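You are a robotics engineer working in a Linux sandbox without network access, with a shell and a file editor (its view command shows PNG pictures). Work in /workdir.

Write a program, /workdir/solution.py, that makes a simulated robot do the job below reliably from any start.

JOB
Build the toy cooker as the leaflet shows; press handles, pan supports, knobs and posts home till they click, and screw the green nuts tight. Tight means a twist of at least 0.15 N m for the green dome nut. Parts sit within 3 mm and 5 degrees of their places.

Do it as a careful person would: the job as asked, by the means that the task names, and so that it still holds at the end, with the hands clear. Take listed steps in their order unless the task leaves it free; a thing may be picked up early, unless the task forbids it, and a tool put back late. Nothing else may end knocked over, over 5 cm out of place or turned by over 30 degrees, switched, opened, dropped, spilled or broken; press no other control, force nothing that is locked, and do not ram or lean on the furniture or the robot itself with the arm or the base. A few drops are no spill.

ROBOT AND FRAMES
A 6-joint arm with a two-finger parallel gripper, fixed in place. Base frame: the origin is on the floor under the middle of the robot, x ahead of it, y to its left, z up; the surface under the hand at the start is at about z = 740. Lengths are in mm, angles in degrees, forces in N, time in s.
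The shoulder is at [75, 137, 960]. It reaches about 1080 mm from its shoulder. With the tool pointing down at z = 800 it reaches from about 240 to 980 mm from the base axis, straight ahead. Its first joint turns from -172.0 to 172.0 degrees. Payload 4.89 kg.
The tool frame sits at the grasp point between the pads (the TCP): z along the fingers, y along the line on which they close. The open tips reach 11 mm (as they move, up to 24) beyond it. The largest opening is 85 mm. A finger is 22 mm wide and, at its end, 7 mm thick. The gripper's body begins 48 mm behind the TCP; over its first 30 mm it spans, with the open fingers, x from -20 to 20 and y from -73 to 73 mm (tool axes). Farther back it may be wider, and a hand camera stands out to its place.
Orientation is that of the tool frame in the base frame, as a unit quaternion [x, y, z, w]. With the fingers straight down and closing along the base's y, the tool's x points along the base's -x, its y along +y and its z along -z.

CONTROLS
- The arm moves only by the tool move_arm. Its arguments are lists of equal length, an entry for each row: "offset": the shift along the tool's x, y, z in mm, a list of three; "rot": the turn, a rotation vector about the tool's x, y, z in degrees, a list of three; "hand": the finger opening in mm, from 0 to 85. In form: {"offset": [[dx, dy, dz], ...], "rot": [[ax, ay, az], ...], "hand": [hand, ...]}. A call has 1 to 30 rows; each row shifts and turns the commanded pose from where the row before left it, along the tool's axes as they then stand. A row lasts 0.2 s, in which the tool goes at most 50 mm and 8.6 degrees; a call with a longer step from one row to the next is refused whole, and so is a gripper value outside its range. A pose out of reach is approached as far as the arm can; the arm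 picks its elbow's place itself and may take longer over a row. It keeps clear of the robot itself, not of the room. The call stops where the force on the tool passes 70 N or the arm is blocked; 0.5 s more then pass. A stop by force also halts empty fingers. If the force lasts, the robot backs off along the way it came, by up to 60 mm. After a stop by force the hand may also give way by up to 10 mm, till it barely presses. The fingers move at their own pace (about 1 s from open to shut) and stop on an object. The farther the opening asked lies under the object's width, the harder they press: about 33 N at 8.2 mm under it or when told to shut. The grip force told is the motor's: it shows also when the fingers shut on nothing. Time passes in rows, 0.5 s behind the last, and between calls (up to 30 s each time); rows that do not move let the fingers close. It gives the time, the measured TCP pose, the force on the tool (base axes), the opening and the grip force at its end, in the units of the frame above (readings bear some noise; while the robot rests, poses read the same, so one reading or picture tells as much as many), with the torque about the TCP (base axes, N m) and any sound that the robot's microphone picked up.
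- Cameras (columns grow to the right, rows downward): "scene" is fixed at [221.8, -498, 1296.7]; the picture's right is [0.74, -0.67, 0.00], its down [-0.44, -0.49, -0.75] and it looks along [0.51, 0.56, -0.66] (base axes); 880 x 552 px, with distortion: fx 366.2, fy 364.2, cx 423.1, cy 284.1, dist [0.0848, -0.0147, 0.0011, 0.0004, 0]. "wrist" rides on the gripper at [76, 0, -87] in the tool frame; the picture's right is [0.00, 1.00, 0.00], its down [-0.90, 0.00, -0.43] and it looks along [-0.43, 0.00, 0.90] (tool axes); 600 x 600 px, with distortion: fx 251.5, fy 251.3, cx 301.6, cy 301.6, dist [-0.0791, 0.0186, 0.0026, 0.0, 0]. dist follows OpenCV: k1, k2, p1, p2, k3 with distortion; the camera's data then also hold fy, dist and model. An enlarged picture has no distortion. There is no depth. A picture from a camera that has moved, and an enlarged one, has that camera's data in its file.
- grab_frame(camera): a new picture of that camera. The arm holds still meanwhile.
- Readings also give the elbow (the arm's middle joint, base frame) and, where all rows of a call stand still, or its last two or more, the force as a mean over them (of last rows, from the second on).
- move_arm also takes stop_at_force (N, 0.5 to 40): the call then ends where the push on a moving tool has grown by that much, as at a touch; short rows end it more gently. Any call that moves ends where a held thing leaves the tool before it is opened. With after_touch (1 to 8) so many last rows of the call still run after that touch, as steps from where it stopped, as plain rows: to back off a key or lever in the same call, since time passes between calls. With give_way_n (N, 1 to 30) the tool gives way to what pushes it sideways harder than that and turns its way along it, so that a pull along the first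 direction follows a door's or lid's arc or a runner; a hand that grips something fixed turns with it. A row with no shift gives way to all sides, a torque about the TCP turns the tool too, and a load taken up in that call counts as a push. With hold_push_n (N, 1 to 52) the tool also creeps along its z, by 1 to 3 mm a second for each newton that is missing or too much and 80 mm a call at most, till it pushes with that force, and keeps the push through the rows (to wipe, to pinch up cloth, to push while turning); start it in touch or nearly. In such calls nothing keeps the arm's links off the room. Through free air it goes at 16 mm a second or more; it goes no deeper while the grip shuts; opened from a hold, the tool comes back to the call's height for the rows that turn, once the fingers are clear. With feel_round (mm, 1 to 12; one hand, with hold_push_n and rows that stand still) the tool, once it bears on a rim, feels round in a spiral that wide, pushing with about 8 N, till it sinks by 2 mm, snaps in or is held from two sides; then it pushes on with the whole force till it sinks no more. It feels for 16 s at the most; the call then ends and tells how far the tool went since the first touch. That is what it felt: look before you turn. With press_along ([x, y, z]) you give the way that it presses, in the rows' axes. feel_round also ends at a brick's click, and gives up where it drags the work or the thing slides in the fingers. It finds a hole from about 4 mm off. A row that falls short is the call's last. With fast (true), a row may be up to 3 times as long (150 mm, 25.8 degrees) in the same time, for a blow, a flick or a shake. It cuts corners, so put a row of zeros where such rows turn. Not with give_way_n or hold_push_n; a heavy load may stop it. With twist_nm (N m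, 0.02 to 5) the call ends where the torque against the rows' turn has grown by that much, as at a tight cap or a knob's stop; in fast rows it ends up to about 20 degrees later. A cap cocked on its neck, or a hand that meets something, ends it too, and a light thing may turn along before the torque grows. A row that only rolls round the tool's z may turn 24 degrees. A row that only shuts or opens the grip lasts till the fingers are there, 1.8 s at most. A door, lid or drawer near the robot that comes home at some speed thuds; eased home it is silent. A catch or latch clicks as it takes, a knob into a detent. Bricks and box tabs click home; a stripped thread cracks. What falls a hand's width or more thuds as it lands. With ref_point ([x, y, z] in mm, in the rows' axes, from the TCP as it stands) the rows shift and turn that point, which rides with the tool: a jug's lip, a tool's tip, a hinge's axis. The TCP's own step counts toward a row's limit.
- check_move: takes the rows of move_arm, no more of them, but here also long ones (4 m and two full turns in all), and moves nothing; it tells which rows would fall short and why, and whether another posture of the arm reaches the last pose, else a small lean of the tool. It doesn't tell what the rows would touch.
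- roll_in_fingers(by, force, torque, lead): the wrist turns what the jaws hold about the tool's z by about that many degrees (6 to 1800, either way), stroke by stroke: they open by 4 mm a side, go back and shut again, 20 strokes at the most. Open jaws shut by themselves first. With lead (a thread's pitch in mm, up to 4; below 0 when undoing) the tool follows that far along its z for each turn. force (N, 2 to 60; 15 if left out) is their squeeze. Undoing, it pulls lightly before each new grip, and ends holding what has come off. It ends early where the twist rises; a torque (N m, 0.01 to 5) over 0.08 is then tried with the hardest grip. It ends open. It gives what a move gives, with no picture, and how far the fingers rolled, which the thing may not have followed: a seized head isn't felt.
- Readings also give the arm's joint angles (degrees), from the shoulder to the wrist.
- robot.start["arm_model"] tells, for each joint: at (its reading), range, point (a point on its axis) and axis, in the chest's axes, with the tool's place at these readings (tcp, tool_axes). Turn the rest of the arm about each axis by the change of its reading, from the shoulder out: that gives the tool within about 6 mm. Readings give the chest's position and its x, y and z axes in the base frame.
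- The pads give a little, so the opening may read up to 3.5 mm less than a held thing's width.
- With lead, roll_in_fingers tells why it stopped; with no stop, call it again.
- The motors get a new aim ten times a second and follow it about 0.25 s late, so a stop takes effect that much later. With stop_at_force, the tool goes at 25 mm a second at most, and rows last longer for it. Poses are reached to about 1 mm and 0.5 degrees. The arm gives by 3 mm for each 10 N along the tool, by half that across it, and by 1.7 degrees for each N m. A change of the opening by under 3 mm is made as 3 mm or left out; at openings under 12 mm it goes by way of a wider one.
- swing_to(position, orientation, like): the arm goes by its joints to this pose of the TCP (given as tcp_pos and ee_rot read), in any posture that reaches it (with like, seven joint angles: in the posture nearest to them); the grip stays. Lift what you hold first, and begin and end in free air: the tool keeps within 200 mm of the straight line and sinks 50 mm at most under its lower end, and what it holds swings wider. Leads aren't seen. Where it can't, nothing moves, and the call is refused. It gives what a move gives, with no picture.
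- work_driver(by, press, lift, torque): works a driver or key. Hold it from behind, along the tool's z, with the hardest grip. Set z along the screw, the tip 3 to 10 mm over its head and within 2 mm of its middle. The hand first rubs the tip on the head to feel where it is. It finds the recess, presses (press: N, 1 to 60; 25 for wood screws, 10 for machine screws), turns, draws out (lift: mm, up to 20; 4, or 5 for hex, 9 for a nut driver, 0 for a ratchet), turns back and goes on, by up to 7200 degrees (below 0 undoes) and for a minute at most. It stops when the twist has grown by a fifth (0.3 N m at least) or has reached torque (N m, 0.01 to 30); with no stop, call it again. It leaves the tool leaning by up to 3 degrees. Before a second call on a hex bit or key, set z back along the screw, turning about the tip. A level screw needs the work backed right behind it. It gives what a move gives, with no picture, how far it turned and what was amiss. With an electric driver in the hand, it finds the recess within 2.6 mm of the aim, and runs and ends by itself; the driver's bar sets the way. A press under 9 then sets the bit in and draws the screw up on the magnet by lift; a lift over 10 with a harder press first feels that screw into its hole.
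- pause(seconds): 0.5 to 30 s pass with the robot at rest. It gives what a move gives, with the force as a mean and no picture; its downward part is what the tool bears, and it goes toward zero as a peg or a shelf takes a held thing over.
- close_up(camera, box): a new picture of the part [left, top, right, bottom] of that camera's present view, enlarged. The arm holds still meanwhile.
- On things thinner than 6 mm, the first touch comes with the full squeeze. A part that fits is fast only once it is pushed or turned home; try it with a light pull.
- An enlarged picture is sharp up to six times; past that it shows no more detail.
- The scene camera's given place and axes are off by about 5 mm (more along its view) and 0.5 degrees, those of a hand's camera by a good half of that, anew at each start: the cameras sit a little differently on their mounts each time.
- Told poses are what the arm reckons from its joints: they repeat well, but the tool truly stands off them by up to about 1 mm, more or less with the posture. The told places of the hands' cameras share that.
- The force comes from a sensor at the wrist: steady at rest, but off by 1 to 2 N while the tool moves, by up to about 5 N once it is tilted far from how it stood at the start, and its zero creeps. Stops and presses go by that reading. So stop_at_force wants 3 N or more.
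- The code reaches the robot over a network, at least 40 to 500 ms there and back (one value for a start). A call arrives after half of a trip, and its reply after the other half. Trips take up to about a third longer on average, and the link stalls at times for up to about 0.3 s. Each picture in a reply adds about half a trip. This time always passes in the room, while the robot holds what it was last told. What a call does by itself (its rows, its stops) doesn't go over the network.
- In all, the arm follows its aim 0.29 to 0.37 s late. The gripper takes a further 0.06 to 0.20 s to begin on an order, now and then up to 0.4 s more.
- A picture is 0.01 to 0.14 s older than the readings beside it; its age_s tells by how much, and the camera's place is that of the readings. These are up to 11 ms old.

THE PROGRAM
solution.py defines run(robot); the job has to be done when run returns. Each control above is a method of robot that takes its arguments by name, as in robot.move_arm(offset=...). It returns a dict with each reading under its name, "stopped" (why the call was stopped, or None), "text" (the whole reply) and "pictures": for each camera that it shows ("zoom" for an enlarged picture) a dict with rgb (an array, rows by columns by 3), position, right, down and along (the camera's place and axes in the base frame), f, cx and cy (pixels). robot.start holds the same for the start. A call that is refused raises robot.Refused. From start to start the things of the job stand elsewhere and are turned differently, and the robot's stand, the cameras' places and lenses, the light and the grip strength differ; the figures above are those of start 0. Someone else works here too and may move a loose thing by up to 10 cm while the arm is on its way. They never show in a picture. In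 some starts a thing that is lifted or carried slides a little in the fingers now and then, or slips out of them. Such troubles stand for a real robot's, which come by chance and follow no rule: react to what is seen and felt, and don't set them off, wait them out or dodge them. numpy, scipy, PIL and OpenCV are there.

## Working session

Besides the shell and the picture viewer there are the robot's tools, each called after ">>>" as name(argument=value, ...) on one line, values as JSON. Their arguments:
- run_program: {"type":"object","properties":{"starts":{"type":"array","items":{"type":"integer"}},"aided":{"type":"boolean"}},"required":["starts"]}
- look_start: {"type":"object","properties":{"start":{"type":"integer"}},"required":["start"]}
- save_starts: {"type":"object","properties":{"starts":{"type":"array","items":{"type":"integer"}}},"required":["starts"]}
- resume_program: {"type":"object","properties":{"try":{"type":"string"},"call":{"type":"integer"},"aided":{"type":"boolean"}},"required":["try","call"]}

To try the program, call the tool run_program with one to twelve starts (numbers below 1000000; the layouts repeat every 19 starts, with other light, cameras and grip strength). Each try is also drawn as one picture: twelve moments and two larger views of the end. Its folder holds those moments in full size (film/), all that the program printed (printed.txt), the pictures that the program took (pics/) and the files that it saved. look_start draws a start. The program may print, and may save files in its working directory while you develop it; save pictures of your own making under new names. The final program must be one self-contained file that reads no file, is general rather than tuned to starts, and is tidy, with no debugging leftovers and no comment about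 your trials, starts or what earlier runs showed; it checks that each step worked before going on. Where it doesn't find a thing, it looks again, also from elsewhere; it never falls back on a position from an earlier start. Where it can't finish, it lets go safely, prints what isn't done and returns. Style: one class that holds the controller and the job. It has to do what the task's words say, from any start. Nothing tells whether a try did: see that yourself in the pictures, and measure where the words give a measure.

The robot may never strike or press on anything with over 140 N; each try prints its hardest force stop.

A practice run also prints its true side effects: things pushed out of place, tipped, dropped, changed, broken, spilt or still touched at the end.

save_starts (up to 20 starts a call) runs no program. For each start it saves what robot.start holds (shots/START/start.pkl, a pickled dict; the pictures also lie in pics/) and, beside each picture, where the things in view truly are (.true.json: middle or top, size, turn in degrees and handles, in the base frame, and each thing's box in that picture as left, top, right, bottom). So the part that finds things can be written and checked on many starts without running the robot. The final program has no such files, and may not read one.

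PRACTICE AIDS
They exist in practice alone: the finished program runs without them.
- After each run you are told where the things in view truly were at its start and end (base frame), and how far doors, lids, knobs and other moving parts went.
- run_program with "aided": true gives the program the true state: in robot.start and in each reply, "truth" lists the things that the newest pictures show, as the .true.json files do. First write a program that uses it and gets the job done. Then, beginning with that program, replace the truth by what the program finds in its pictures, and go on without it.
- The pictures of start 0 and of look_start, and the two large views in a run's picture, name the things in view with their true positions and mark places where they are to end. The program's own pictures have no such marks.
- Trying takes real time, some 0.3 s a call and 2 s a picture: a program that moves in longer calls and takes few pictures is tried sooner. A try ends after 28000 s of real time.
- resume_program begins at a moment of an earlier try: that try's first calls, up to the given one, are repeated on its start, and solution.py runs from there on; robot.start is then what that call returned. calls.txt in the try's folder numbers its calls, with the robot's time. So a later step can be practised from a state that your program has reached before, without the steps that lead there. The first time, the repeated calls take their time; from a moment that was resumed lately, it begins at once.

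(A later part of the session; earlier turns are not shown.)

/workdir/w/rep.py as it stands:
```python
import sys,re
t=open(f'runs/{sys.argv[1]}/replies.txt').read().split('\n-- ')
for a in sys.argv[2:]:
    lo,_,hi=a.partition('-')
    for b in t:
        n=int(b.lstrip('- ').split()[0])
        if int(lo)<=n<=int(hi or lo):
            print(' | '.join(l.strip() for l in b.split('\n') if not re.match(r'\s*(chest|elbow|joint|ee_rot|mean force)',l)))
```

View /workdir/start0/pics/000_scene.png

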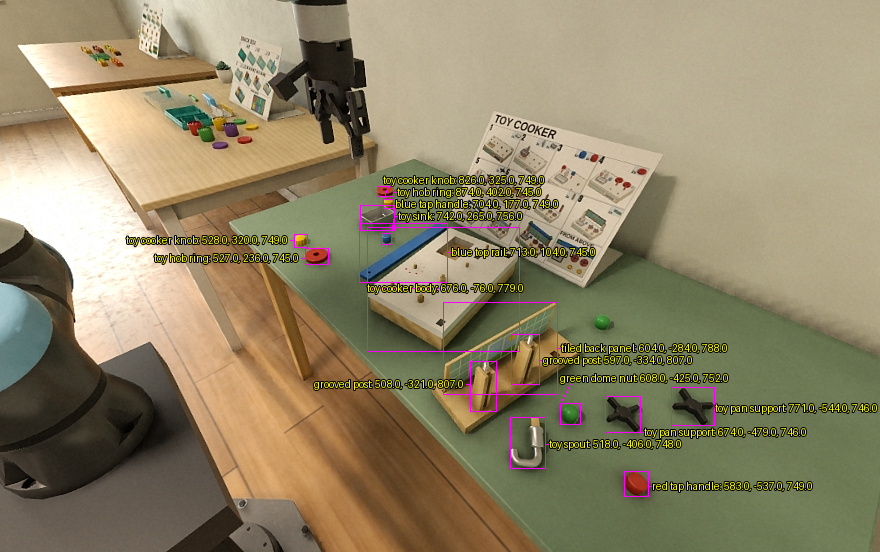

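View /workdir/w/leaf0.png

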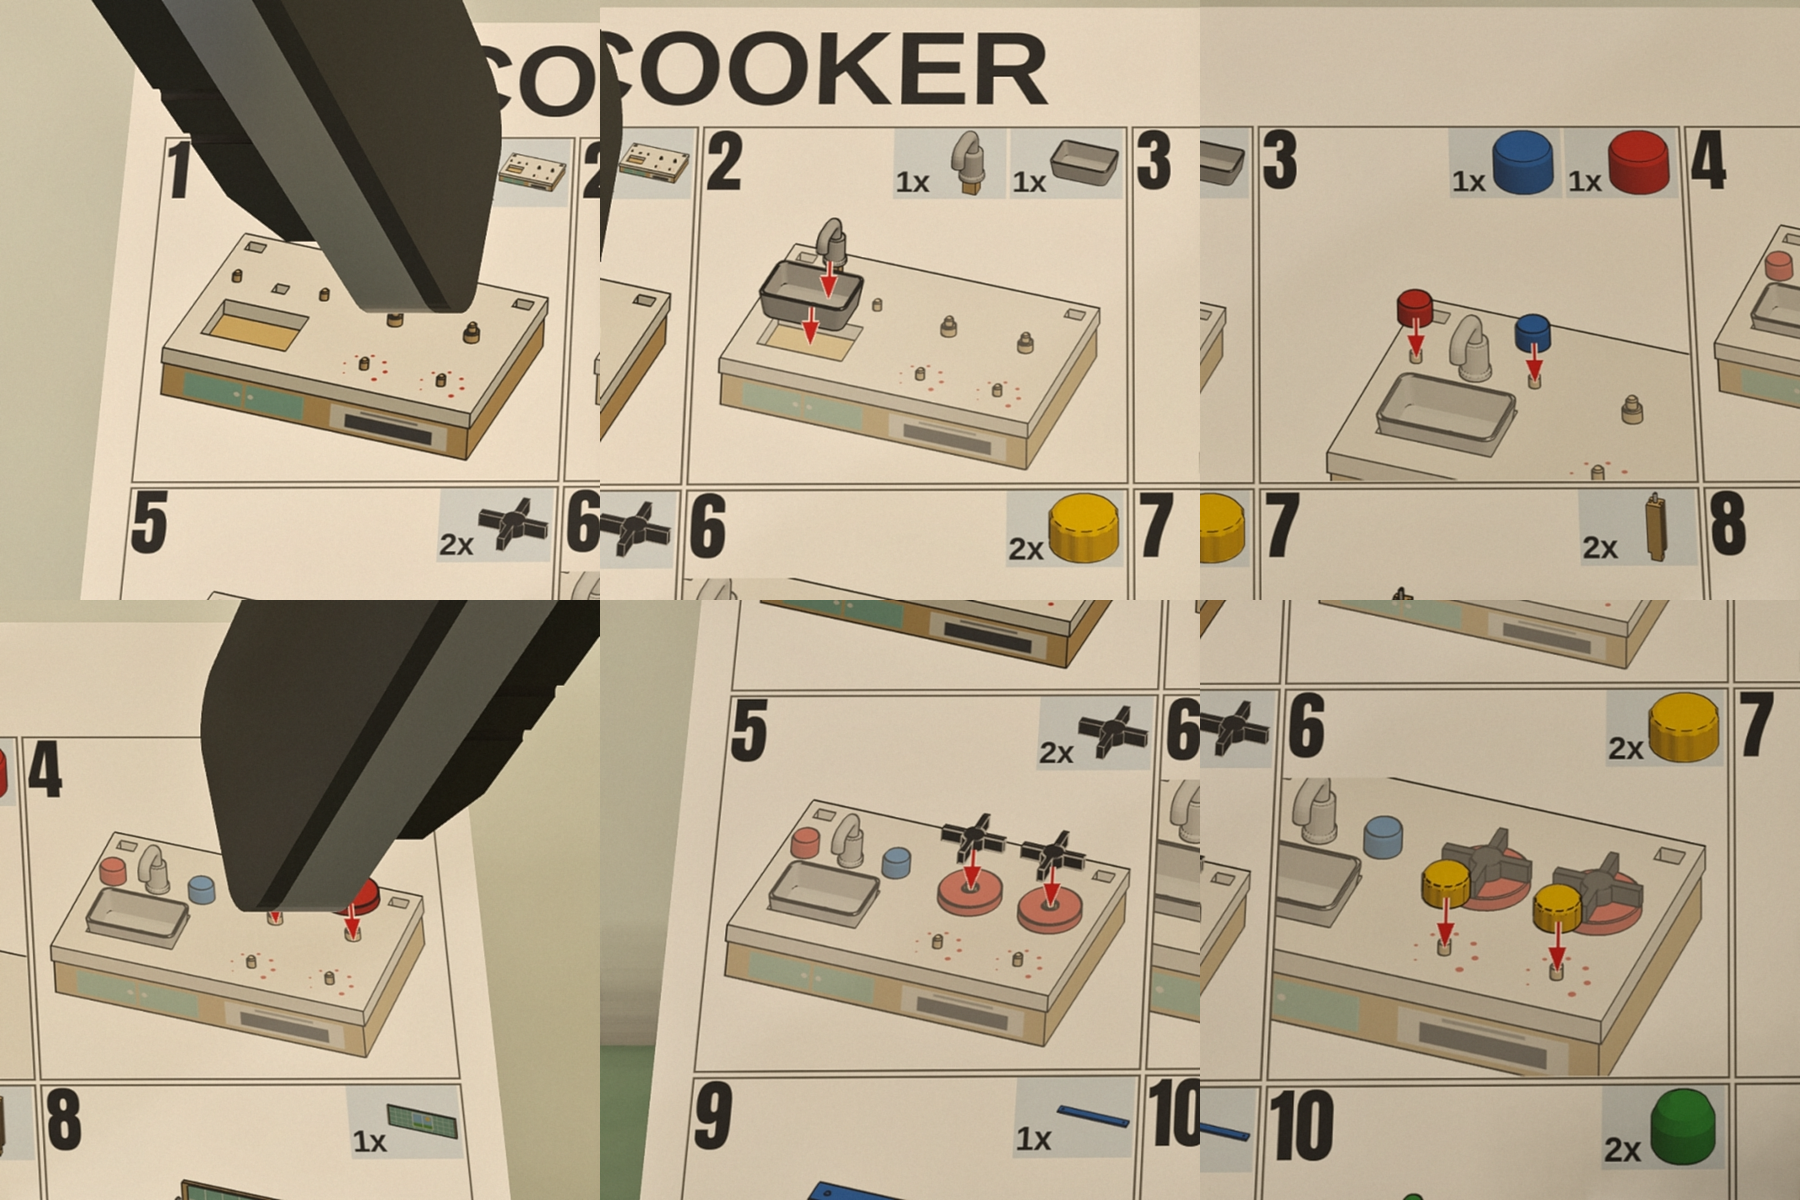

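```bash
cd /workdir && cat runs/013_start3/printed.txt | tail -20; grep -v "^$" runs/013_start3/log.txt | sed -n 1,140p | cut -c1-190
```

```text
[12 22] body [([720.0, -47.0, 800.0], -87, 0.82, 0.74)]
[12 22] leaflet [([954.0, -27.0, 740.0], 4, 0.84, 0.91), ([944.0, 142.0, 740.0], 3, 0.51, 0.35)]
[12 22] [np.float64(0.3691983122362869), np.float64(0.6377649325626205)]
[12 22] block [([730.0, -275.0, 740.0], 3, 0.57, 0.64)]
[24 48] calibration shares [0.96, 0.93, 0.93, 0.96, 0.98, 0.96]
[24 48] mount [  0.28   0.8    1.43  -0.08   0.23  -0.35 721.98 -46.46 800.18 -86.99] rms px 0.21
[24 48] calibration shares [0.96, 0.93, 0.93, 0.96, 0.97, 0.95]
[24 48] mount [  0.25   0.75   1.54  -0.08   0.23  -0.33 721.98 -46.49 800.1  -87.02] rms px 0.19
[24 48] leaflet [([956.0, -24.0, 740.0], 4, 0.84, 0.55), ([948.0, 139.0, 740.0], 3, 0.51, 0.21)]
[24 48] [np.float64(0.3416666666666667), np.float64(0.625)]
[24 48] block [([734.0, -274.0, 740.0], 4, 0.56, 0.62)]
[24 48] rail [([688.0, 158.0, 740.0], 7, 0.68, 0.9), ([806.0, 173.0, 740.0], 7, 0.43, 0.53), ([566.0, 143.0, 740.0], 7, 0.42, 0.53)]
[24 48] ring [([767.0, 357.0, 740.0], 0, 0.78, 0.74), ([923.0, 282.0, 740.0], 0, 0.75, 0.75)]
[24 48] sink [([881.0, 3.0, 740.0], 67, 0.77, 0.5)]
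[24 48] support [([764.0, -498.0, 740.0], 74, 0.69, 0.65), ([565.0, -437.0, 740.0], 30, 0.67, 0.63)]
[24 48] spout [([552.0, -64.0, 751.0], 59, 0.69, 0.41), ([537.0, -133.0, 751.0], 107, 0.5, 0.17), ([566.0, -126.0, 751.0], 151, 0.45, 0.12)]
[24 48] knob [([658.0, 265.0, 740.0], 0, 0.8, 0.61), ([874.0, 178.0, 740.0], 0, 0.79, 0.58)]
[24 48] red handle [([531.0, -318.0, 740.0], 0, 0.8, 0.75)]
[24 48] blue handle [([674.0, 382.0, 740.0], 0, 0.79, 0.68)]
[24 48] nut [([747.0, -390.0, 740.0], 0, 0.83, 0.7), ([526.0, -174.0, 740.0], 0, 0.79, 0.69)]
[24 48] ===== 0 sink
[26 62] look sink [ 0.28 -0.86  0.    0.    0.    0.85] share 0.87
[30 71] grip sink lean 0 off [-0.16 -0.   -0.38] width 58.1 force 34.3 [-0.1, -1.1, 0.9]
[31 73] lifted 58.1 None [0.9, -0.6, -1.2]
[33 80] load sink [ 0.69  0.5   0.95 -0.04  1.06 -0.33] share 0.35
[34 80] body [-0.09  1.22  0.13  0.    0.   -0.03] share 0.75
[37 85] above off [ 0.07  0.26 21.21 -0.07  0.01 -0.11] F [0.0, -0.6, -0.7] w 57.5 clicks 0 
[38 87] down off [-0.33  0.29 -0.39 -0.07  0.01 -0.11] F [-0.1, 0.2, 0.5] w 57.5 clicks 0 stopped in row 9: the force on the tool changed by
[39 89] pressed off [-0.34  0.48 -0.69 -0.07  0.17 -0.03] F [-1.3, -0.6, 7.9] w 57.5 clicks 0 
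[40 91] eased off [-0.22  0.38 -0.79 -0.07  0.01 -0.11] F [-0.9, 0.4, 3.1] w 57.5 clicks 0 
[43 95] ===== 1 spout
[45 98] look spout [-0.63 -0.65  0.    0.   -0.   -0.09] share 0.51
[49 106] grip spout lean 0 off [ 0.39 -0.    0.6 ] width 18.7 force 38.2 [-0.4, 0.1, 0.4]
[50 109] lifted 18.7 None [0.2, -0.1, -1.0]
[52 113] load spout [-0.47  0.89  0.43  1.15 -0.86 -0.52] share 0.75
[54 117] laid 0.6910420832023192 stopped in row 8: the force on the tool changed by as much as was asked; the commanded pose now lies on the row's line, as far along as the tool got [-0.1, 0
[58 125] look spout [ 2.34  0.19  0.    0.   -0.    1.57] share 0.54
[62 134] grip spout lean 45 off [ 0.04  0.   -0.55] width 18.7 force 36.1 [-1.6, -0.4, -0.4]
[63 136] lifted 18.7 None [-1.1, -0.5, -1.5]
[65 142] load spout [-1.09  0.54 -0.    0.3  -0.71  1.36] share 0.31
[66 142] body [-0.1  -0.05  0.41  0.    0.   -0.04] share 0.55
[68 146] above off [-0.15  0.24 17.17  0.01  0.38 -0.18] F [0.6, -2.2, -1.8] w 18.7 clicks 0 
[69 147] down off [ 0.34  0.3  12.72  0.18  0.19 -0.19] F [0.7, -2.4, -2.0] w 18.7 clicks 0 stopped in row 4: the force on the tool changed by
[70 150] felt off [ 0.55 -0.31 -2.18  0.55 -0.78 -0.17] F [1.1, -2.3, -1.2] w 18.7 clicks 0 stopped in row 4: it sank and bears again, or is h
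[71 152] pressed off [ 0.65 -0.24 -2.21  0.6  -1.   -0.31] F [-1.6, -2.2, 7.4] w 18.7 clicks 0 
[72 154] eased off [ 0.66 -0.14 -2.21  0.6  -1.   -0.31] F [-0.1, -2.5, 2.6] w 18.7 clicks 0 
[75 158] ===== 2 red handle
[77 164] look red handle [-0.42  0.41  0.    0.    0.    0.  ] share 1.00
[82 174] grip red handle lean 0 off [-0.28  0.   -0.69] width 23.5 force 38.9 [0.3, -0.2, 0.3]
[83 176] lifted 23.5 None [0.0, 0.3, -0.8]
[85 182] load red handle [-0.44  0.82  0.57  0.03 -0.25 -0.  ] share 0.96
[86 182] body [-0.14 -0.71 -0.38  0.    0.    0.06] share 0.94
[89 187] above off [ 0.39  0.4  13.67  0.38 -0.06  0.19] F [0.7, -0.1, -0.1] w 23.5 clicks 0 
[90 189] down off [ 0.7  -0.11  0.37  0.16 -0.14  0.19] F [-0.2, 0.0, 0.6] w 23.5 clicks 0 stopped in row 7: the force on the tool changed by
[91 191] pressed off [ 0.9  -0.57  0.17  0.06 -0.18  0.19] F [-4.3, 0.6, 15.2] w 23.5 clicks 0 
[92 193] eased off [ 0.88 -0.52  0.37  0.16 -0.14  0.19] F [-0.3, -0.2, 0.4] w 23.5 clicks 0 
[99 205] top press 20 -0.6596984008268691 [-5.5, -0.2, 19.3] 1
[101 209] ===== 3 blue handle
[103 213] look blue handle [1.34 1.12 0.   0.   0.   0.  ] share 1.00
[107 221] grip blue handle lean 0 off [0.05 0.   0.21] width 23.5 force 36.5 [-0.5, 0.0, 0.2]
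[108 224] lifted 23.5 None [-0.6, 0.4, -1.0]
[110 229] load blue handle [-0.27  0.76  0.99 -0.03  0.24 -0.06] share 0.96
[111 229] body [-0.01  0.19  0.01  0.    0.    0.01] share 0.96
[113 232] above off [-0.03  0.18 13.14  0.   -0.01  0.13] F [-0.1, -0.3, -0.5] w 23.5 clicks 1 
[114 234] down off [ 0.24  0.24  0.34  0.   -0.01  0.13] F [0.4, -0.3, 0.4] w 23.5 clicks 1 stopped in row 6: the force on the tool changed by
[115 236] pressed off [ 0.63  0.47 -1.06  0.   -0.01 -0.01] F [-3.4, 0.2, 14.7] w 23.1 clicks 2 
[116 238] eased off [ 0.67  0.42 -1.16 -0.09 -0.08 -0.02] F [0.4, 0.1, 2.2] w 23.1 clicks 2 
[119 242] ===== 4 ring
[121 247] look ring [0.71 0.97 0.   0.   0.   0.  ] share 0.99
[125 255] grip ring lean 0 off [-0.57 -0.    0.36] width 55.8 force 34.1 [-0.3, -0.2, 0.5]
[126 258] lifted 55.8 None [-0.6, 0.2, -1.0]
[128 263] load ring [-0.04  0.75  0.03  0.02  0.3   0.06] share 0.88
[129 263] body [-0.16 -0.57 -0.19  0.    0.    0.02] share 0.99
[130 265] above off [-0.02  0.21 21.7   0.32 -0.17  0.23] F [-0.4, -0.1, -0.1] w 55.8 clicks 2 
[131 268] down off [-0.24  0.44  0.    0.32 -0.17  0.23] F [0.6, 0.4, 0.3] w 55.8 clicks 2 stopped in row 8: the force on the tool changed by
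[132 270] pressed off [ 0.16  0.53 -0.2   0.32 -0.17  0.23] F [-0.2, 1.9, 5.4] w 55.8 clicks 2 
[133 271] eased off [ 0.39  0.31  0.1   0.32 -0.17  0.23] F [0.7, 0.5, 2.3] w 55.8 clicks 2 
[136 275] ===== 5 ring
[138 280] look ring [0.52 0.15 0.   0.   0.   0.  ] share 0.99
[142 288] grip ring lean 0 off [-0.65 -0.   -0.14] width 55.8 force 34.8 [0.0, -0.1, 0.1]
[143 291] lifted 55.8 None [0.1, 0.0, -1.0]
[145 296] load ring [-0.15  0.73  0.1  -0.15 -0.02  0.08] share 0.83
[146 296] body [ 0.19 -0.38  0.09  0.    0.   -0.03] share 0.98
[149 301] above off [ 0.42  0.21 21.73  0.15  0.02 -0.02] F [-1.0, 0.1, -0.1] w 55.8 clicks 2 
[150 304] down off [ 0.32  0.12 -0.27  0.15  0.18 -0.02] F [-0.3, -0.9, -0.1] w 55.8 clicks 2 stopped in row 8: the force on the tool changed by
[151 306] pressed off [ 0.73  0.4  -0.37  0.06 -0.06 -0.18] F [-2.7, -0.8, 8.2] w 55.8 clicks 2 
[152 308] eased off [ 0.76  0.57 -0.17 -0.02  0.02 -0.02] F [-0.1, -0.3, 2.3] w 55.8 clicks 2 
[155 312] ===== 6 support
[157 316] look support [ 0.73 -1.01  0.    0.    0.   -0.93] share 0.97
[162 326] grip support lean 0 off [ 0.15 -0.    0.09] width 29.6 force 39.1 [-0.6, 0.3, -0.3]
[163 328] lifted 29.6 None [-0.8, -0.3, -0.7]
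[165 333] load support [-0.35  0.77  0.34 -0.1   0.12 -0.36] share 0.65
[166 333] body [-0.16  0.47 -0.09  0.    0.    0.04] share 0.99
[171 341] above off [ 0.4  -0.71 12.77  0.32 -0.05  0.16] F [-0.6, -0.6, -0.6] w 29.6 clicks 2 
[172 343] down off [ 0.33 -0.2   1.67  0.32 -0.05  0.16] F [-0.5, 0.1, 0.8] w 29.6 clicks 2 stopped in row 5: the force on the tool changed by
[173 345] pressed off [ 0.18 -0.3   0.37  0.11  0.05  0.16] F [-3.8, 0.8, 13.4] w 29.6 clicks 3 
[174 347] eased off [ 0.18 -0.3   0.37  0.11  0.05  0.16] F [-0.3, -0.2, 0.4] w 29.6 clicks 3 
[177 351] ===== 7 support
[179 356] look support [-0.8   0.99  0.    0.    0.    2.06] share 0.96
[183 364] grip support lean 0 off [ 0.47 -0.    0.59] width 29.6 force 39.3 [0.3, -0.4, -0.2]
[184 367] lifted 29.6 None [-0.9, 0.0, -0.9]
[186 371] load support [-1.36  0.73  0.81 -0.15  0.42 -0.35] share 0.67
[187 371] body [ 0.39 -0.27  0.05  0.    0.   -0.02] share 0.99
[189 375] above off [ 0.35 -0.14 12.07  0.05 -0.04 -0.19] F [0.2, 0.3, -0.6] w 29.6 clicks 3 
[190 376] down off [ 0.44 -0.14  0.37  0.05 -0.04 -0.19] F [0.1, 0.2, 0.6] w 29.6 clicks 3 stopped in row 5: the force on the tool changed by
[191 378] pressed off [ 0.21  0.19 -0.64  0.1   0.07 -0.19] F [-3.0, 1.0, 13.1] w 29.6 clicks 4 
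[192 380] eased off [ 0.21  0.19 -0.54  0.1   0.07 -0.19] F [-0.3, -0.2, 2.8] w 29.6 clicks 4 
[195 385] ===== 8 knob
[197 390] look knob [-0.62  1.59  0.    0.    0.    0.  ] share 0.87
[201 398] grip knob lean 0 off [ 0.53  0.   -0.35] width 29.9 force 38.8 [0.1, -0.6, 0.2]
[202 400] lifted 29.9 None [0.1, -0.1, -0.5]
[204 405] load knob [ 0.59  0.71 -1.38  0.09 -0.04  0.1 ] share 0.93
[205 405] body [-0.56  0.3  -0.1   0.    0.    0.  ] share 0.44
[206 407] above off [ 0.54  0.12 13.55  0.03 -0.27 -0.27] F [-0.5, 0.1, -0.5] w 29.9 clicks 4 
[207 409] down off [ 0.47  0.05 10.25  0.03 -0.27 -0.27] F [-0.6, 0.2, -0.2] w 29.9 clicks 4 stopped in row 3: the force on the tool changed by
[208 411] felt off [-0.83  0.26  1.05  0.07  0.14 -0.05] F [-0.7, -0.3, 0.8] w 29.6 clicks 5 stopped in row 4: it sank and bears again, or is h
[209 413] pressed off [-0.76  0.33  0.95  0.07  0.14 -0.05] F [-3.9, 0.7, 14.0] w 29.6 clicks 5 
[210 415] eased off [-0.79  0.29  0.95  0.13  0.04 -0.16] F [-1.1, -0.1, 2.5] w 29.6 clicks 5 
[213 419] ===== 9 knob
[215 423] look knob [ 1.77 -0.17  0.    0.    0.    0.  ] share 0.81
[219 432] grip knob lean 0 off [0.74 0.   0.45] width 29.9 force 39.2 [-0.1, -0.5, -0.2]
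[220 434] lifted 29.9 None [0.0, 0.1, -1.2]
[222 439] load knob [ 0.87  0.78 -1.71 -0.02 -0.84  0.05] share 0.94
[223 439] body [-0.39 -0.52 -0.13  0.    0.    0.  ] share 0.54
[224 442] above off [ 0.35 -0.01 13.13  0.01  0.21 -0.  ] F [-0.7, -0.1, -0.1] w 29.9 clicks 5 
[225 443] down off [ 0.49 -0.18 10.53  0.03  0.1  -0.  ] F [-0.4, -0.2, -0.1] w 29.9 clicks 5 stopped in row 3: the force on the tool changed by
[226 447] felt off [-1.15  0.49  1.52 -0.05 -0.03 -0.11] F [0.7, -0.5, 1.5] w 29.9 clicks 6 stopped in row 4: it sank and bears again, or is h
[227 449] pressed off [-1.14  0.44  1.52 -0.16 -0.06 -0.11] F [-3.0, 0.9, 14.0] w 29.9 clicks 6 
[228 451] eased off [-1.14  0.44  1.52 -0.16 -0.06 -0.11] F [0.5, -0.4, 0.2] w 29.9 clicks 6 
[231 455] ===== 10 post
[233 459] look post [ 0.65  0.91  0.    0.    0.   -0.72] share 0.63
[237 468] grip post lean 0 off [ 0.01 -0.   -0.56] width 20.1 force 37.9 [-0.7, 0.0, -0.3]
[238 470] lifted 20.1 None [-0.1, -0.4, -1.1]
[240 476] load post [-0.58  0.59  0.2   0.14 -0.4   0.12] share 0.61
[241 476] body [ 0.06  0.84  0.02  0.    0.   -0.18] share 0.50
[244 481] above off [ 0.2  -0.46 18.88 -0.12  0.    0.07] F [-0.6, 0.0, -0.2] w 20.1 clicks 6 
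[245 482] down off [ 0.73  0.12 14.78 -0.12  0.    0.07] F [-0.6, 0.2, 0.1] w 20.1 clicks 6 stopped in row 4: the force on the tool changed by
[246 489] felt off [-2.83 -0.68 -0.11  0.22  0.64 -0.17] F [-0.2, -0.3, 1.0] w 20.1 clicks 6 stopped in row 4: it sank and bears again, or is h
[247 491] pressed off [-2.84 -0.98 -0.21  0.22  0.64 -0.17] F [-2.4, -0.1, 13.8] w 20.1 clicks 6 
[248 493] eased off [-2.84 -0.88 -0.01  0.22  0.64 -0.17] F [-0.3, -0.3, 0.3] w 20.1 clicks 6 
```

```bash
cd /workdir && cat runs/015_start3/printed.txt | tail -8; python3 w/rep.py 015_start3 300-400 | grep -A0 roll_in | cut -c1-700; grep "joint angles" runs/015_start3/replies.txt | head -14; for s in 2 3 8 9; do echo == $s; awk '/===== 12/,/===== 14/' runs/013_start$s/log.txt | cut -c1-150; done
```

```text
{'stopped': None, 'time': 758.0, 'tcp_pos': [792.9, 89.1, 930.3], 'wrist_torque': [0.02, -0.07, 0.04], 'grip_width': 38.4} ['fingers rolled: 1060.0', 'strokes: 7']
{'stopped': None, 'time': 831.8, 'tcp_pos': [793.1, 89.5, 929.1], 'wrist_torque': [0.09, -0.1, 0.03], 'grip_width': 38.8} ['fingers rolled: 1060.0', 'strokes: 7']
{'stopped': 'the twist at the wrist rose to the torque asked for', 'time': 853.9, 'tcp_pos': [793.8, 89.1, 929.1], 'wrist_torque': [0.07, -0.01, 0.03], 'grip_width': 38.4} ['fingers rolled: 38.0', 'strokes: 2', 'stopped: the twist at the wrist rose to the torque asked for']
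344 roll_in_fingers {'by': 1800, 'force': 20, 'torque': 0.25, 'lead': 1.0} | time: 758.0 | tcp_pos: [792.9, 89.1, 930.3] | wrist_force: [-0.4, -0.2, -0.3] | wrist_torque: [0.02, -0.07, 0.04] | grip_width: 38.4 | gripper_force: 0.1 | fingers rolled: 1060.0 | strokes: 7
--
347 roll_in_fingers {'by': 1800, 'force': 20, 'torque': 0.25, 'lead': 1.0} | time: 831.8 | tcp_pos: [793.1, 89.5, 929.1] | wrist_force: [-0.6, -0.6, -0.7] | wrist_torque: [0.09, -0.1, 0.03] | grip_width: 38.8 | gripper_force: 0.1 | fingers rolled: 1060.0 | strokes: 7
--
350 roll_in_fingers {'by': 1800, 'force': 20, 'torque': 0.25, 'lead': 1.0} | time: 853.9 | tcp_pos: [793.8, 89.1, 929.1] | wrist_force: [-0.1, -0.4, -0.5] | wrist_torque: [0.07, -0.01, 0.03] | grip_width: 38.4 | gripper_force: 0.1 | fingers rolled: 38.0 | strokes: 2 | stopped: the twist at the wrist rose to the torque asked for
joint angles: [-3.6, 36.6, 0.0, 72.3, 109.5, 89.9, -6.1]
joint angles: [-3.2, 36.7, 0.0, 72.7, 110.1, 90.8, 154.5]
joint angles: [-3.7, 36.6, 0.0, 72.6, 109.6, 89.5, -6.1]
joint angles: [-3.7, 36.8, 0.0, 72.5, 109.7, 89.5, -6.1]
joint angles: [-3.3, 36.7, 0.0, 72.9, 110.5, 90.7, 154.0]
joint angles: [-3.7, 36.9, 0.0, 72.4, 109.7, 89.5, -5.9]
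joint angles: [-3.5, 36.8, 0.0, 72.6, 110.0, 90.0, -6.1]
joint angles: [-3.5, 36.9, 0.0, 72.4, 109.8, 90.2, -15.3]
joint angles: [-3.5, 36.9, 0.0, 72.4, 109.8, 90.2, -15.3]
joint angles: [-3.5, 36.9, 0.0, 72.4, 109.8, 90.2, -15.3]
joint angles: [-3.5, 34.7, 0.0, 67.7, 102.9, 90.2, -15.3]
== 2
[266 520] ===== 12 panel
[268 524] look panel [-0.06 -0.71  0.    0.    0.   -0.56] share 1.00
[272 532] grip panel lean 0 off [-0.23 -0.   -0.44] width 4.8 force 40.1 [0.3, 1.1, 0.7]
[273 534] lifted 4.8 None [0.6, 1.0, -0.7]
[275 539] load panel [-0.73 -0.03  0.08 -0.01 -0.11  0.04] share 0.83
[276 539] body [ 0.09 -0.72  0.18  0.    0.    0.04] share 0.81
[281 547] above off [ 0.18  0.4  93.33  0.09 -0.03 -0.01] F [0.5, 0.7, -0.1] w 4.8 clicks 8 
[282 548] down off [ 1.35  0.08 85.07  0.25  0.13 -0.17] F [0.6, -0.9, -1.7] w 4.8 clicks 8 stopped in row 5: the force on the tool changed by
[283 550] pressed off [ 1.49  1.06 81.08  0.33  0.38 -0.01] F [-0.4, -5.4, 5.5] w 4.8 clicks 8 
[284 552] eased off [ 1.78  0.84 81.73  0.25 -0.03 -0.01] F [0.2, -4.0, 2.4] w 4.8 clicks 8 
[287 556] ===== 13 rail
[289 560] look rail [-0.69  1.25  0.    0.    0.   -0.36] share 1.00
[294 570] grip rail lean 0 off [-0.45  0.   -0.01] width 34.0 force 38.6 [0.8, 0.4, 0.6]
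[295 572] lifted 34.0 None [0.7, 0.4, -0.6]
[297 574] load rail [-0.2  -0.29  0.27 -0.   -0.34 -0.07] share 1.00
[299 578] laid 0.22860096100851024 stopped in row 9: the force on the tool changed by as much as was asked; the commanded pose now lies on the row's l
[303 584] look rail [-0.49 -0.16  0.    0.    0.    0.17] share 0.98
[307 592] grip rail lean 0 off [-0.05  0.   -0.21] width 34.0 force 37.9 [1.1, 0.7, 0.6]
[308 594] lifted 34.0 None [0.8, 0.5, -0.1]
[310 599] load rail [ 0.8  -0.34  0.63 -0.   -0.    0.06] share 0.94
[311 599] body [-0.14 -0.   -0.    0.    0.   -0.01] share 0.72
[312 601] above off [ 0.4   0.1  23.07  0.16  0.01 -0.02] F [0.0, 0.8, 0.4] w 34.0 clicks 8 
[313 603] down off [-0.34  0.16 -0.1   0.08  0.09 -0.02] F [-1.2, -0.7, 4.6] w 34.0 clicks 8 
[314 605] pressed off [-0.34  0.16 -0.1   0.08  0.09 -0.02] F [-0.6, 1.3, 7.3] w 34.0 clicks 8 
[315 607] eased off [-0.34  0.26 -0.1   0.08  0.09 -0.02] F [0.6, 1.1, 0.5] w 34.0 clicks 8 
[318 611] ===== 14 nut
== 3
[278 564] ===== 12 panel
[280 568] look panel [-0.89  1.08  0.    0.    0.    0.05] share 1.00
[284 577] grip panel lean 0 off [0.04 0.   0.  ] width 4.8 force 40.6 [-0.7, -0.4, -0.4]
[285 579] lifted 4.8 None [0.1, -0.2, -1.1]
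[287 584] load panel [ 0.01  0.54 -0.    0.1   0.02 -0.38] share 0.83
[288 584] body [ 0.43 -0.13  0.04  0.    0.   -0.18] share 0.83
[292 591] above off [-0.22  0.03 93.37  0.23  0.18  0.31] F [-0.3, -0.3, -0.5] w 4.8 clicks 8 
[293 597] down off [ 0.32  0.47 -0.26  0.21 -0.31  0.15] F [0.0, 0.0, 0.5] w 4.8 clicks 8 stopped in row 27: the force on the tool changed b
[294 599] pressed off [ 0.32  0.33 -0.26  0.05 -0.3   0.15] F [-1.8, -0.4, 8.8] w 4.8 clicks 8 
[295 600] eased off [ 0.32  0.47 -0.26  0.21 -0.31  0.15] F [-0.4, -0.4, 0.7] w 4.8 clicks 8 
[298 605] ===== 13 rail
[300 610] look rail [-0.43  2.17  0.    0.    0.    0.21] share 1.00
[304 618] grip rail lean 0 off [-0.62 -0.    0.32] width 34.0 force 39.8 [-0.9, 0.2, 0.3]
[305 621] lifted 34.0 None [0.0, 0.0, -1.4]
[307 623] load rail [-0.32  0.72  0.35  0.   -0.54 -0.06] share 1.00
[309 626] laid 0.15603369907944398 stopped in row 9: the force on the tool changed by as much as was asked; the commanded pose now lies on the row's l
[313 633] look rail [-0.7  -1.12  0.    0.    0.   -0.05] share 0.98
[317 641] grip rail lean 0 off [0.02 0.   0.12] width 34.0 force 38.1 [-0.1, -0.8, 0.1]
[318 644] lifted 34.0 None [-0.2, -0.6, -1.7]
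[320 649] load rail [ 0.52  0.37  0.07 -0.    0.11 -0.09] share 0.95
[321 649] body [ 0.04  0.1  -0.03  0.    0.   -0.07] share 0.77
[322 651] above off [-0.09 -0.21 22.45  0.16  0.1   0.24] F [-0.5, -0.1, -0.3] w 34.0 clicks 8 
[323 654] down off [ 0.08 -0.45 -0.12  0.07 -0.3   0.24] F [-1.2, -0.5, 4.6] w 34.0 clicks 8 
[324 656] pressed off [ 0.02 -0.34 -0.17  0.08 -0.14  0.24] F [-1.9, 0.2, 8.0] w 34.0 clicks 8 
[325 658] eased off [ 0.01 -0.44 -0.17  0.08 -0.14  0.24] F [-1.2, -0.3, 2.3] w 34.0 clicks 8 
[328 662] ===== 14 nut
== 8
[306 649] ===== 12 panel
[308 653] look panel [1.05 0.75 0.   0.   0.   0.15] share 0.97
[312 662] grip panel lean 0 off [-0.01 -0.    0.16] width 4.9 force 34.4 [-0.6, 0.5, -0.3]
[313 665] lifted 4.9 None [-0.7, 0.3, -0.8]
[315 669] load panel [-0.42 -0.11  0.11 -0.02 -0.24  0.12] share 0.89
[316 669] body [-0.38 -0.43  0.06  0.    0.    0.  ] share 0.84
[321 678] above off [ 0.1  -0.6  93.24  0.01 -0.01  0.07] F [-0.4, 0.4, -0.5] w 4.9 clicks 8 
[322 685] down off [-0.14  0.16 -0.92  0.01 -0.12  0.07] F [-1.0, 0.6, 0.6] w 4.9 clicks 8 stopped in row 27: the force on the tool changed b
[323 687] pressed off [ 0.05  0.19 -1.02  0.01 -0.12  0.07] F [-2.4, 0.8, 7.0] w 4.9 clicks 8 
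[324 689] eased off [ 0.05  0.19 -1.12  0.01 -0.12  0.07] F [-0.8, 0.2, 4.0] w 4.9 clicks 8 
[327 693] ===== 13 rail
[329 698] look rail [-1.15 -1.35  0.    0.    0.    0.08] share 0.98
[333 706] grip rail lean 0 off [0.49 0.   0.09] width 33.8 force 32.9 [-0.1, 0.2, 0.1]
[334 709] lifted 33.8 None [-0.4, 0.3, -1.0]
[336 713] load rail [ 0.43 -0.03  0.23 -0.    0.02  0.02] share 0.94
[337 713] body [ 0.22  0.1  -0.04  0.    0.    0.02] share 0.82
[338 716] above off [-0.14  0.47 22.82  0.12 -0.12 -0.3 ] F [-0.8, 0.0, -0.2] w 33.8 clicks 8 
[339 719] down off [-0.31  0.21 -0.7   0.1   0.11 -0.19] F [-0.8, 0.4, 3.6] w 33.8 clicks 8 
[340 721] pressed off [-0.22  0.32 -0.7   0.1   0.11 -0.19] F [0.4, 1.7, 8.4] w 33.8 clicks 8 
[341 723] eased off [-0.41  0.19 -0.6   0.1   0.11 -0.19] F [-0.9, 0.3, 0.7] w 33.8 clicks 8 
[344 727] ===== 14 nut
== 9
[294 566] ===== 12 panel
[296 570] look panel [0.29 0.25 0.   0.   0.   0.07] share 0.96
[300 578] grip panel lean 0 off [ 0.2 -0.  -2. ] width 4.8 force 30.5 [-1.3, -1.3, -0.1]
[301 580] lifted 4.8 None [-0.6, -0.8, -1.0]
[303 586] load panel [ 0.05  0.03 -0.1   0.01  0.12  0.03] share 0.92
[304 586] body [-0.31 -0.01  0.17  0.    0.    0.06] share 0.77
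[308 592] above off [-0.   -0.24 93.25 -0.17  0.12 -0.04] F [-1.4, -0.7, -1.4] w 4.8 clicks 8 
[309 598] down off [ 0.53 -0.34  0.11 -0.17 -0.04 -0.04] F [-0.6, -0.6, 0.0] w 4.8 clicks 8 stopped in row 27: the force on the tool changed b
[310 600] pressed off [ 0.65 -0.23  0.14 -0.09 -0.12 -0.04] F [-2.1, 0.1, 7.2] w 4.8 clicks 8 
[311 602] eased off [ 0.53 -0.34  0.11 -0.17 -0.04 -0.04] F [-0.8, -0.2, 0.1] w 4.8 clicks 8 
[314 606] ===== 13 rail
[316 610] look rail [-0.03  0.31  0.    0.    0.   -0.1 ] share 1.00
[320 618] grip rail lean 0 off [-0.17  0.    0.42] width 34.0 force 29.8 [-0.7, -0.6, 0.1]
[321 620] lifted 34.0 None [-0.5, -0.5, -1.3]
[323 624] load rail [ 0.44 -0.43  0.26  0.01  0.38  0.42] share 0.85
[324 624] body [ 0.08 -0.15  0.02  0.    0.    0.02] share 0.77
[326 628] above off [-0.2  -0.23 23.11  0.17  0.27 -0.29] F [-1.9, 0.4, 0.8] w 34.0 clicks 8 
[327 629] down off [-0.46  0.05 19.48  0.09  0.18 -0.05] F [-0.6, -0.6, -1.7] w 34.0 clicks 8 stopped in row 3: the force on the tool changed by
[328 645] felt off [-1.39  1.33 -0.2   0.09 -0.63  0.03] F [-2.0, 0.0, 0.1] w 34.0 clicks 8 stopped in row 4: it sank and bears again, or is h
[329 647] pressed off [-1.39  1.23 -0.2   0.09 -0.63  0.03] F [-5.7, 0.9, 7.4] w 34.0 clicks 8 
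[330 649] eased off [-1.39  1.33 -0.2   0.09 -0.63  0.03] F [-1.8, -0.5, 2.1] w 34.0 clicks 8 
[333 652] ===== 14 nut
```

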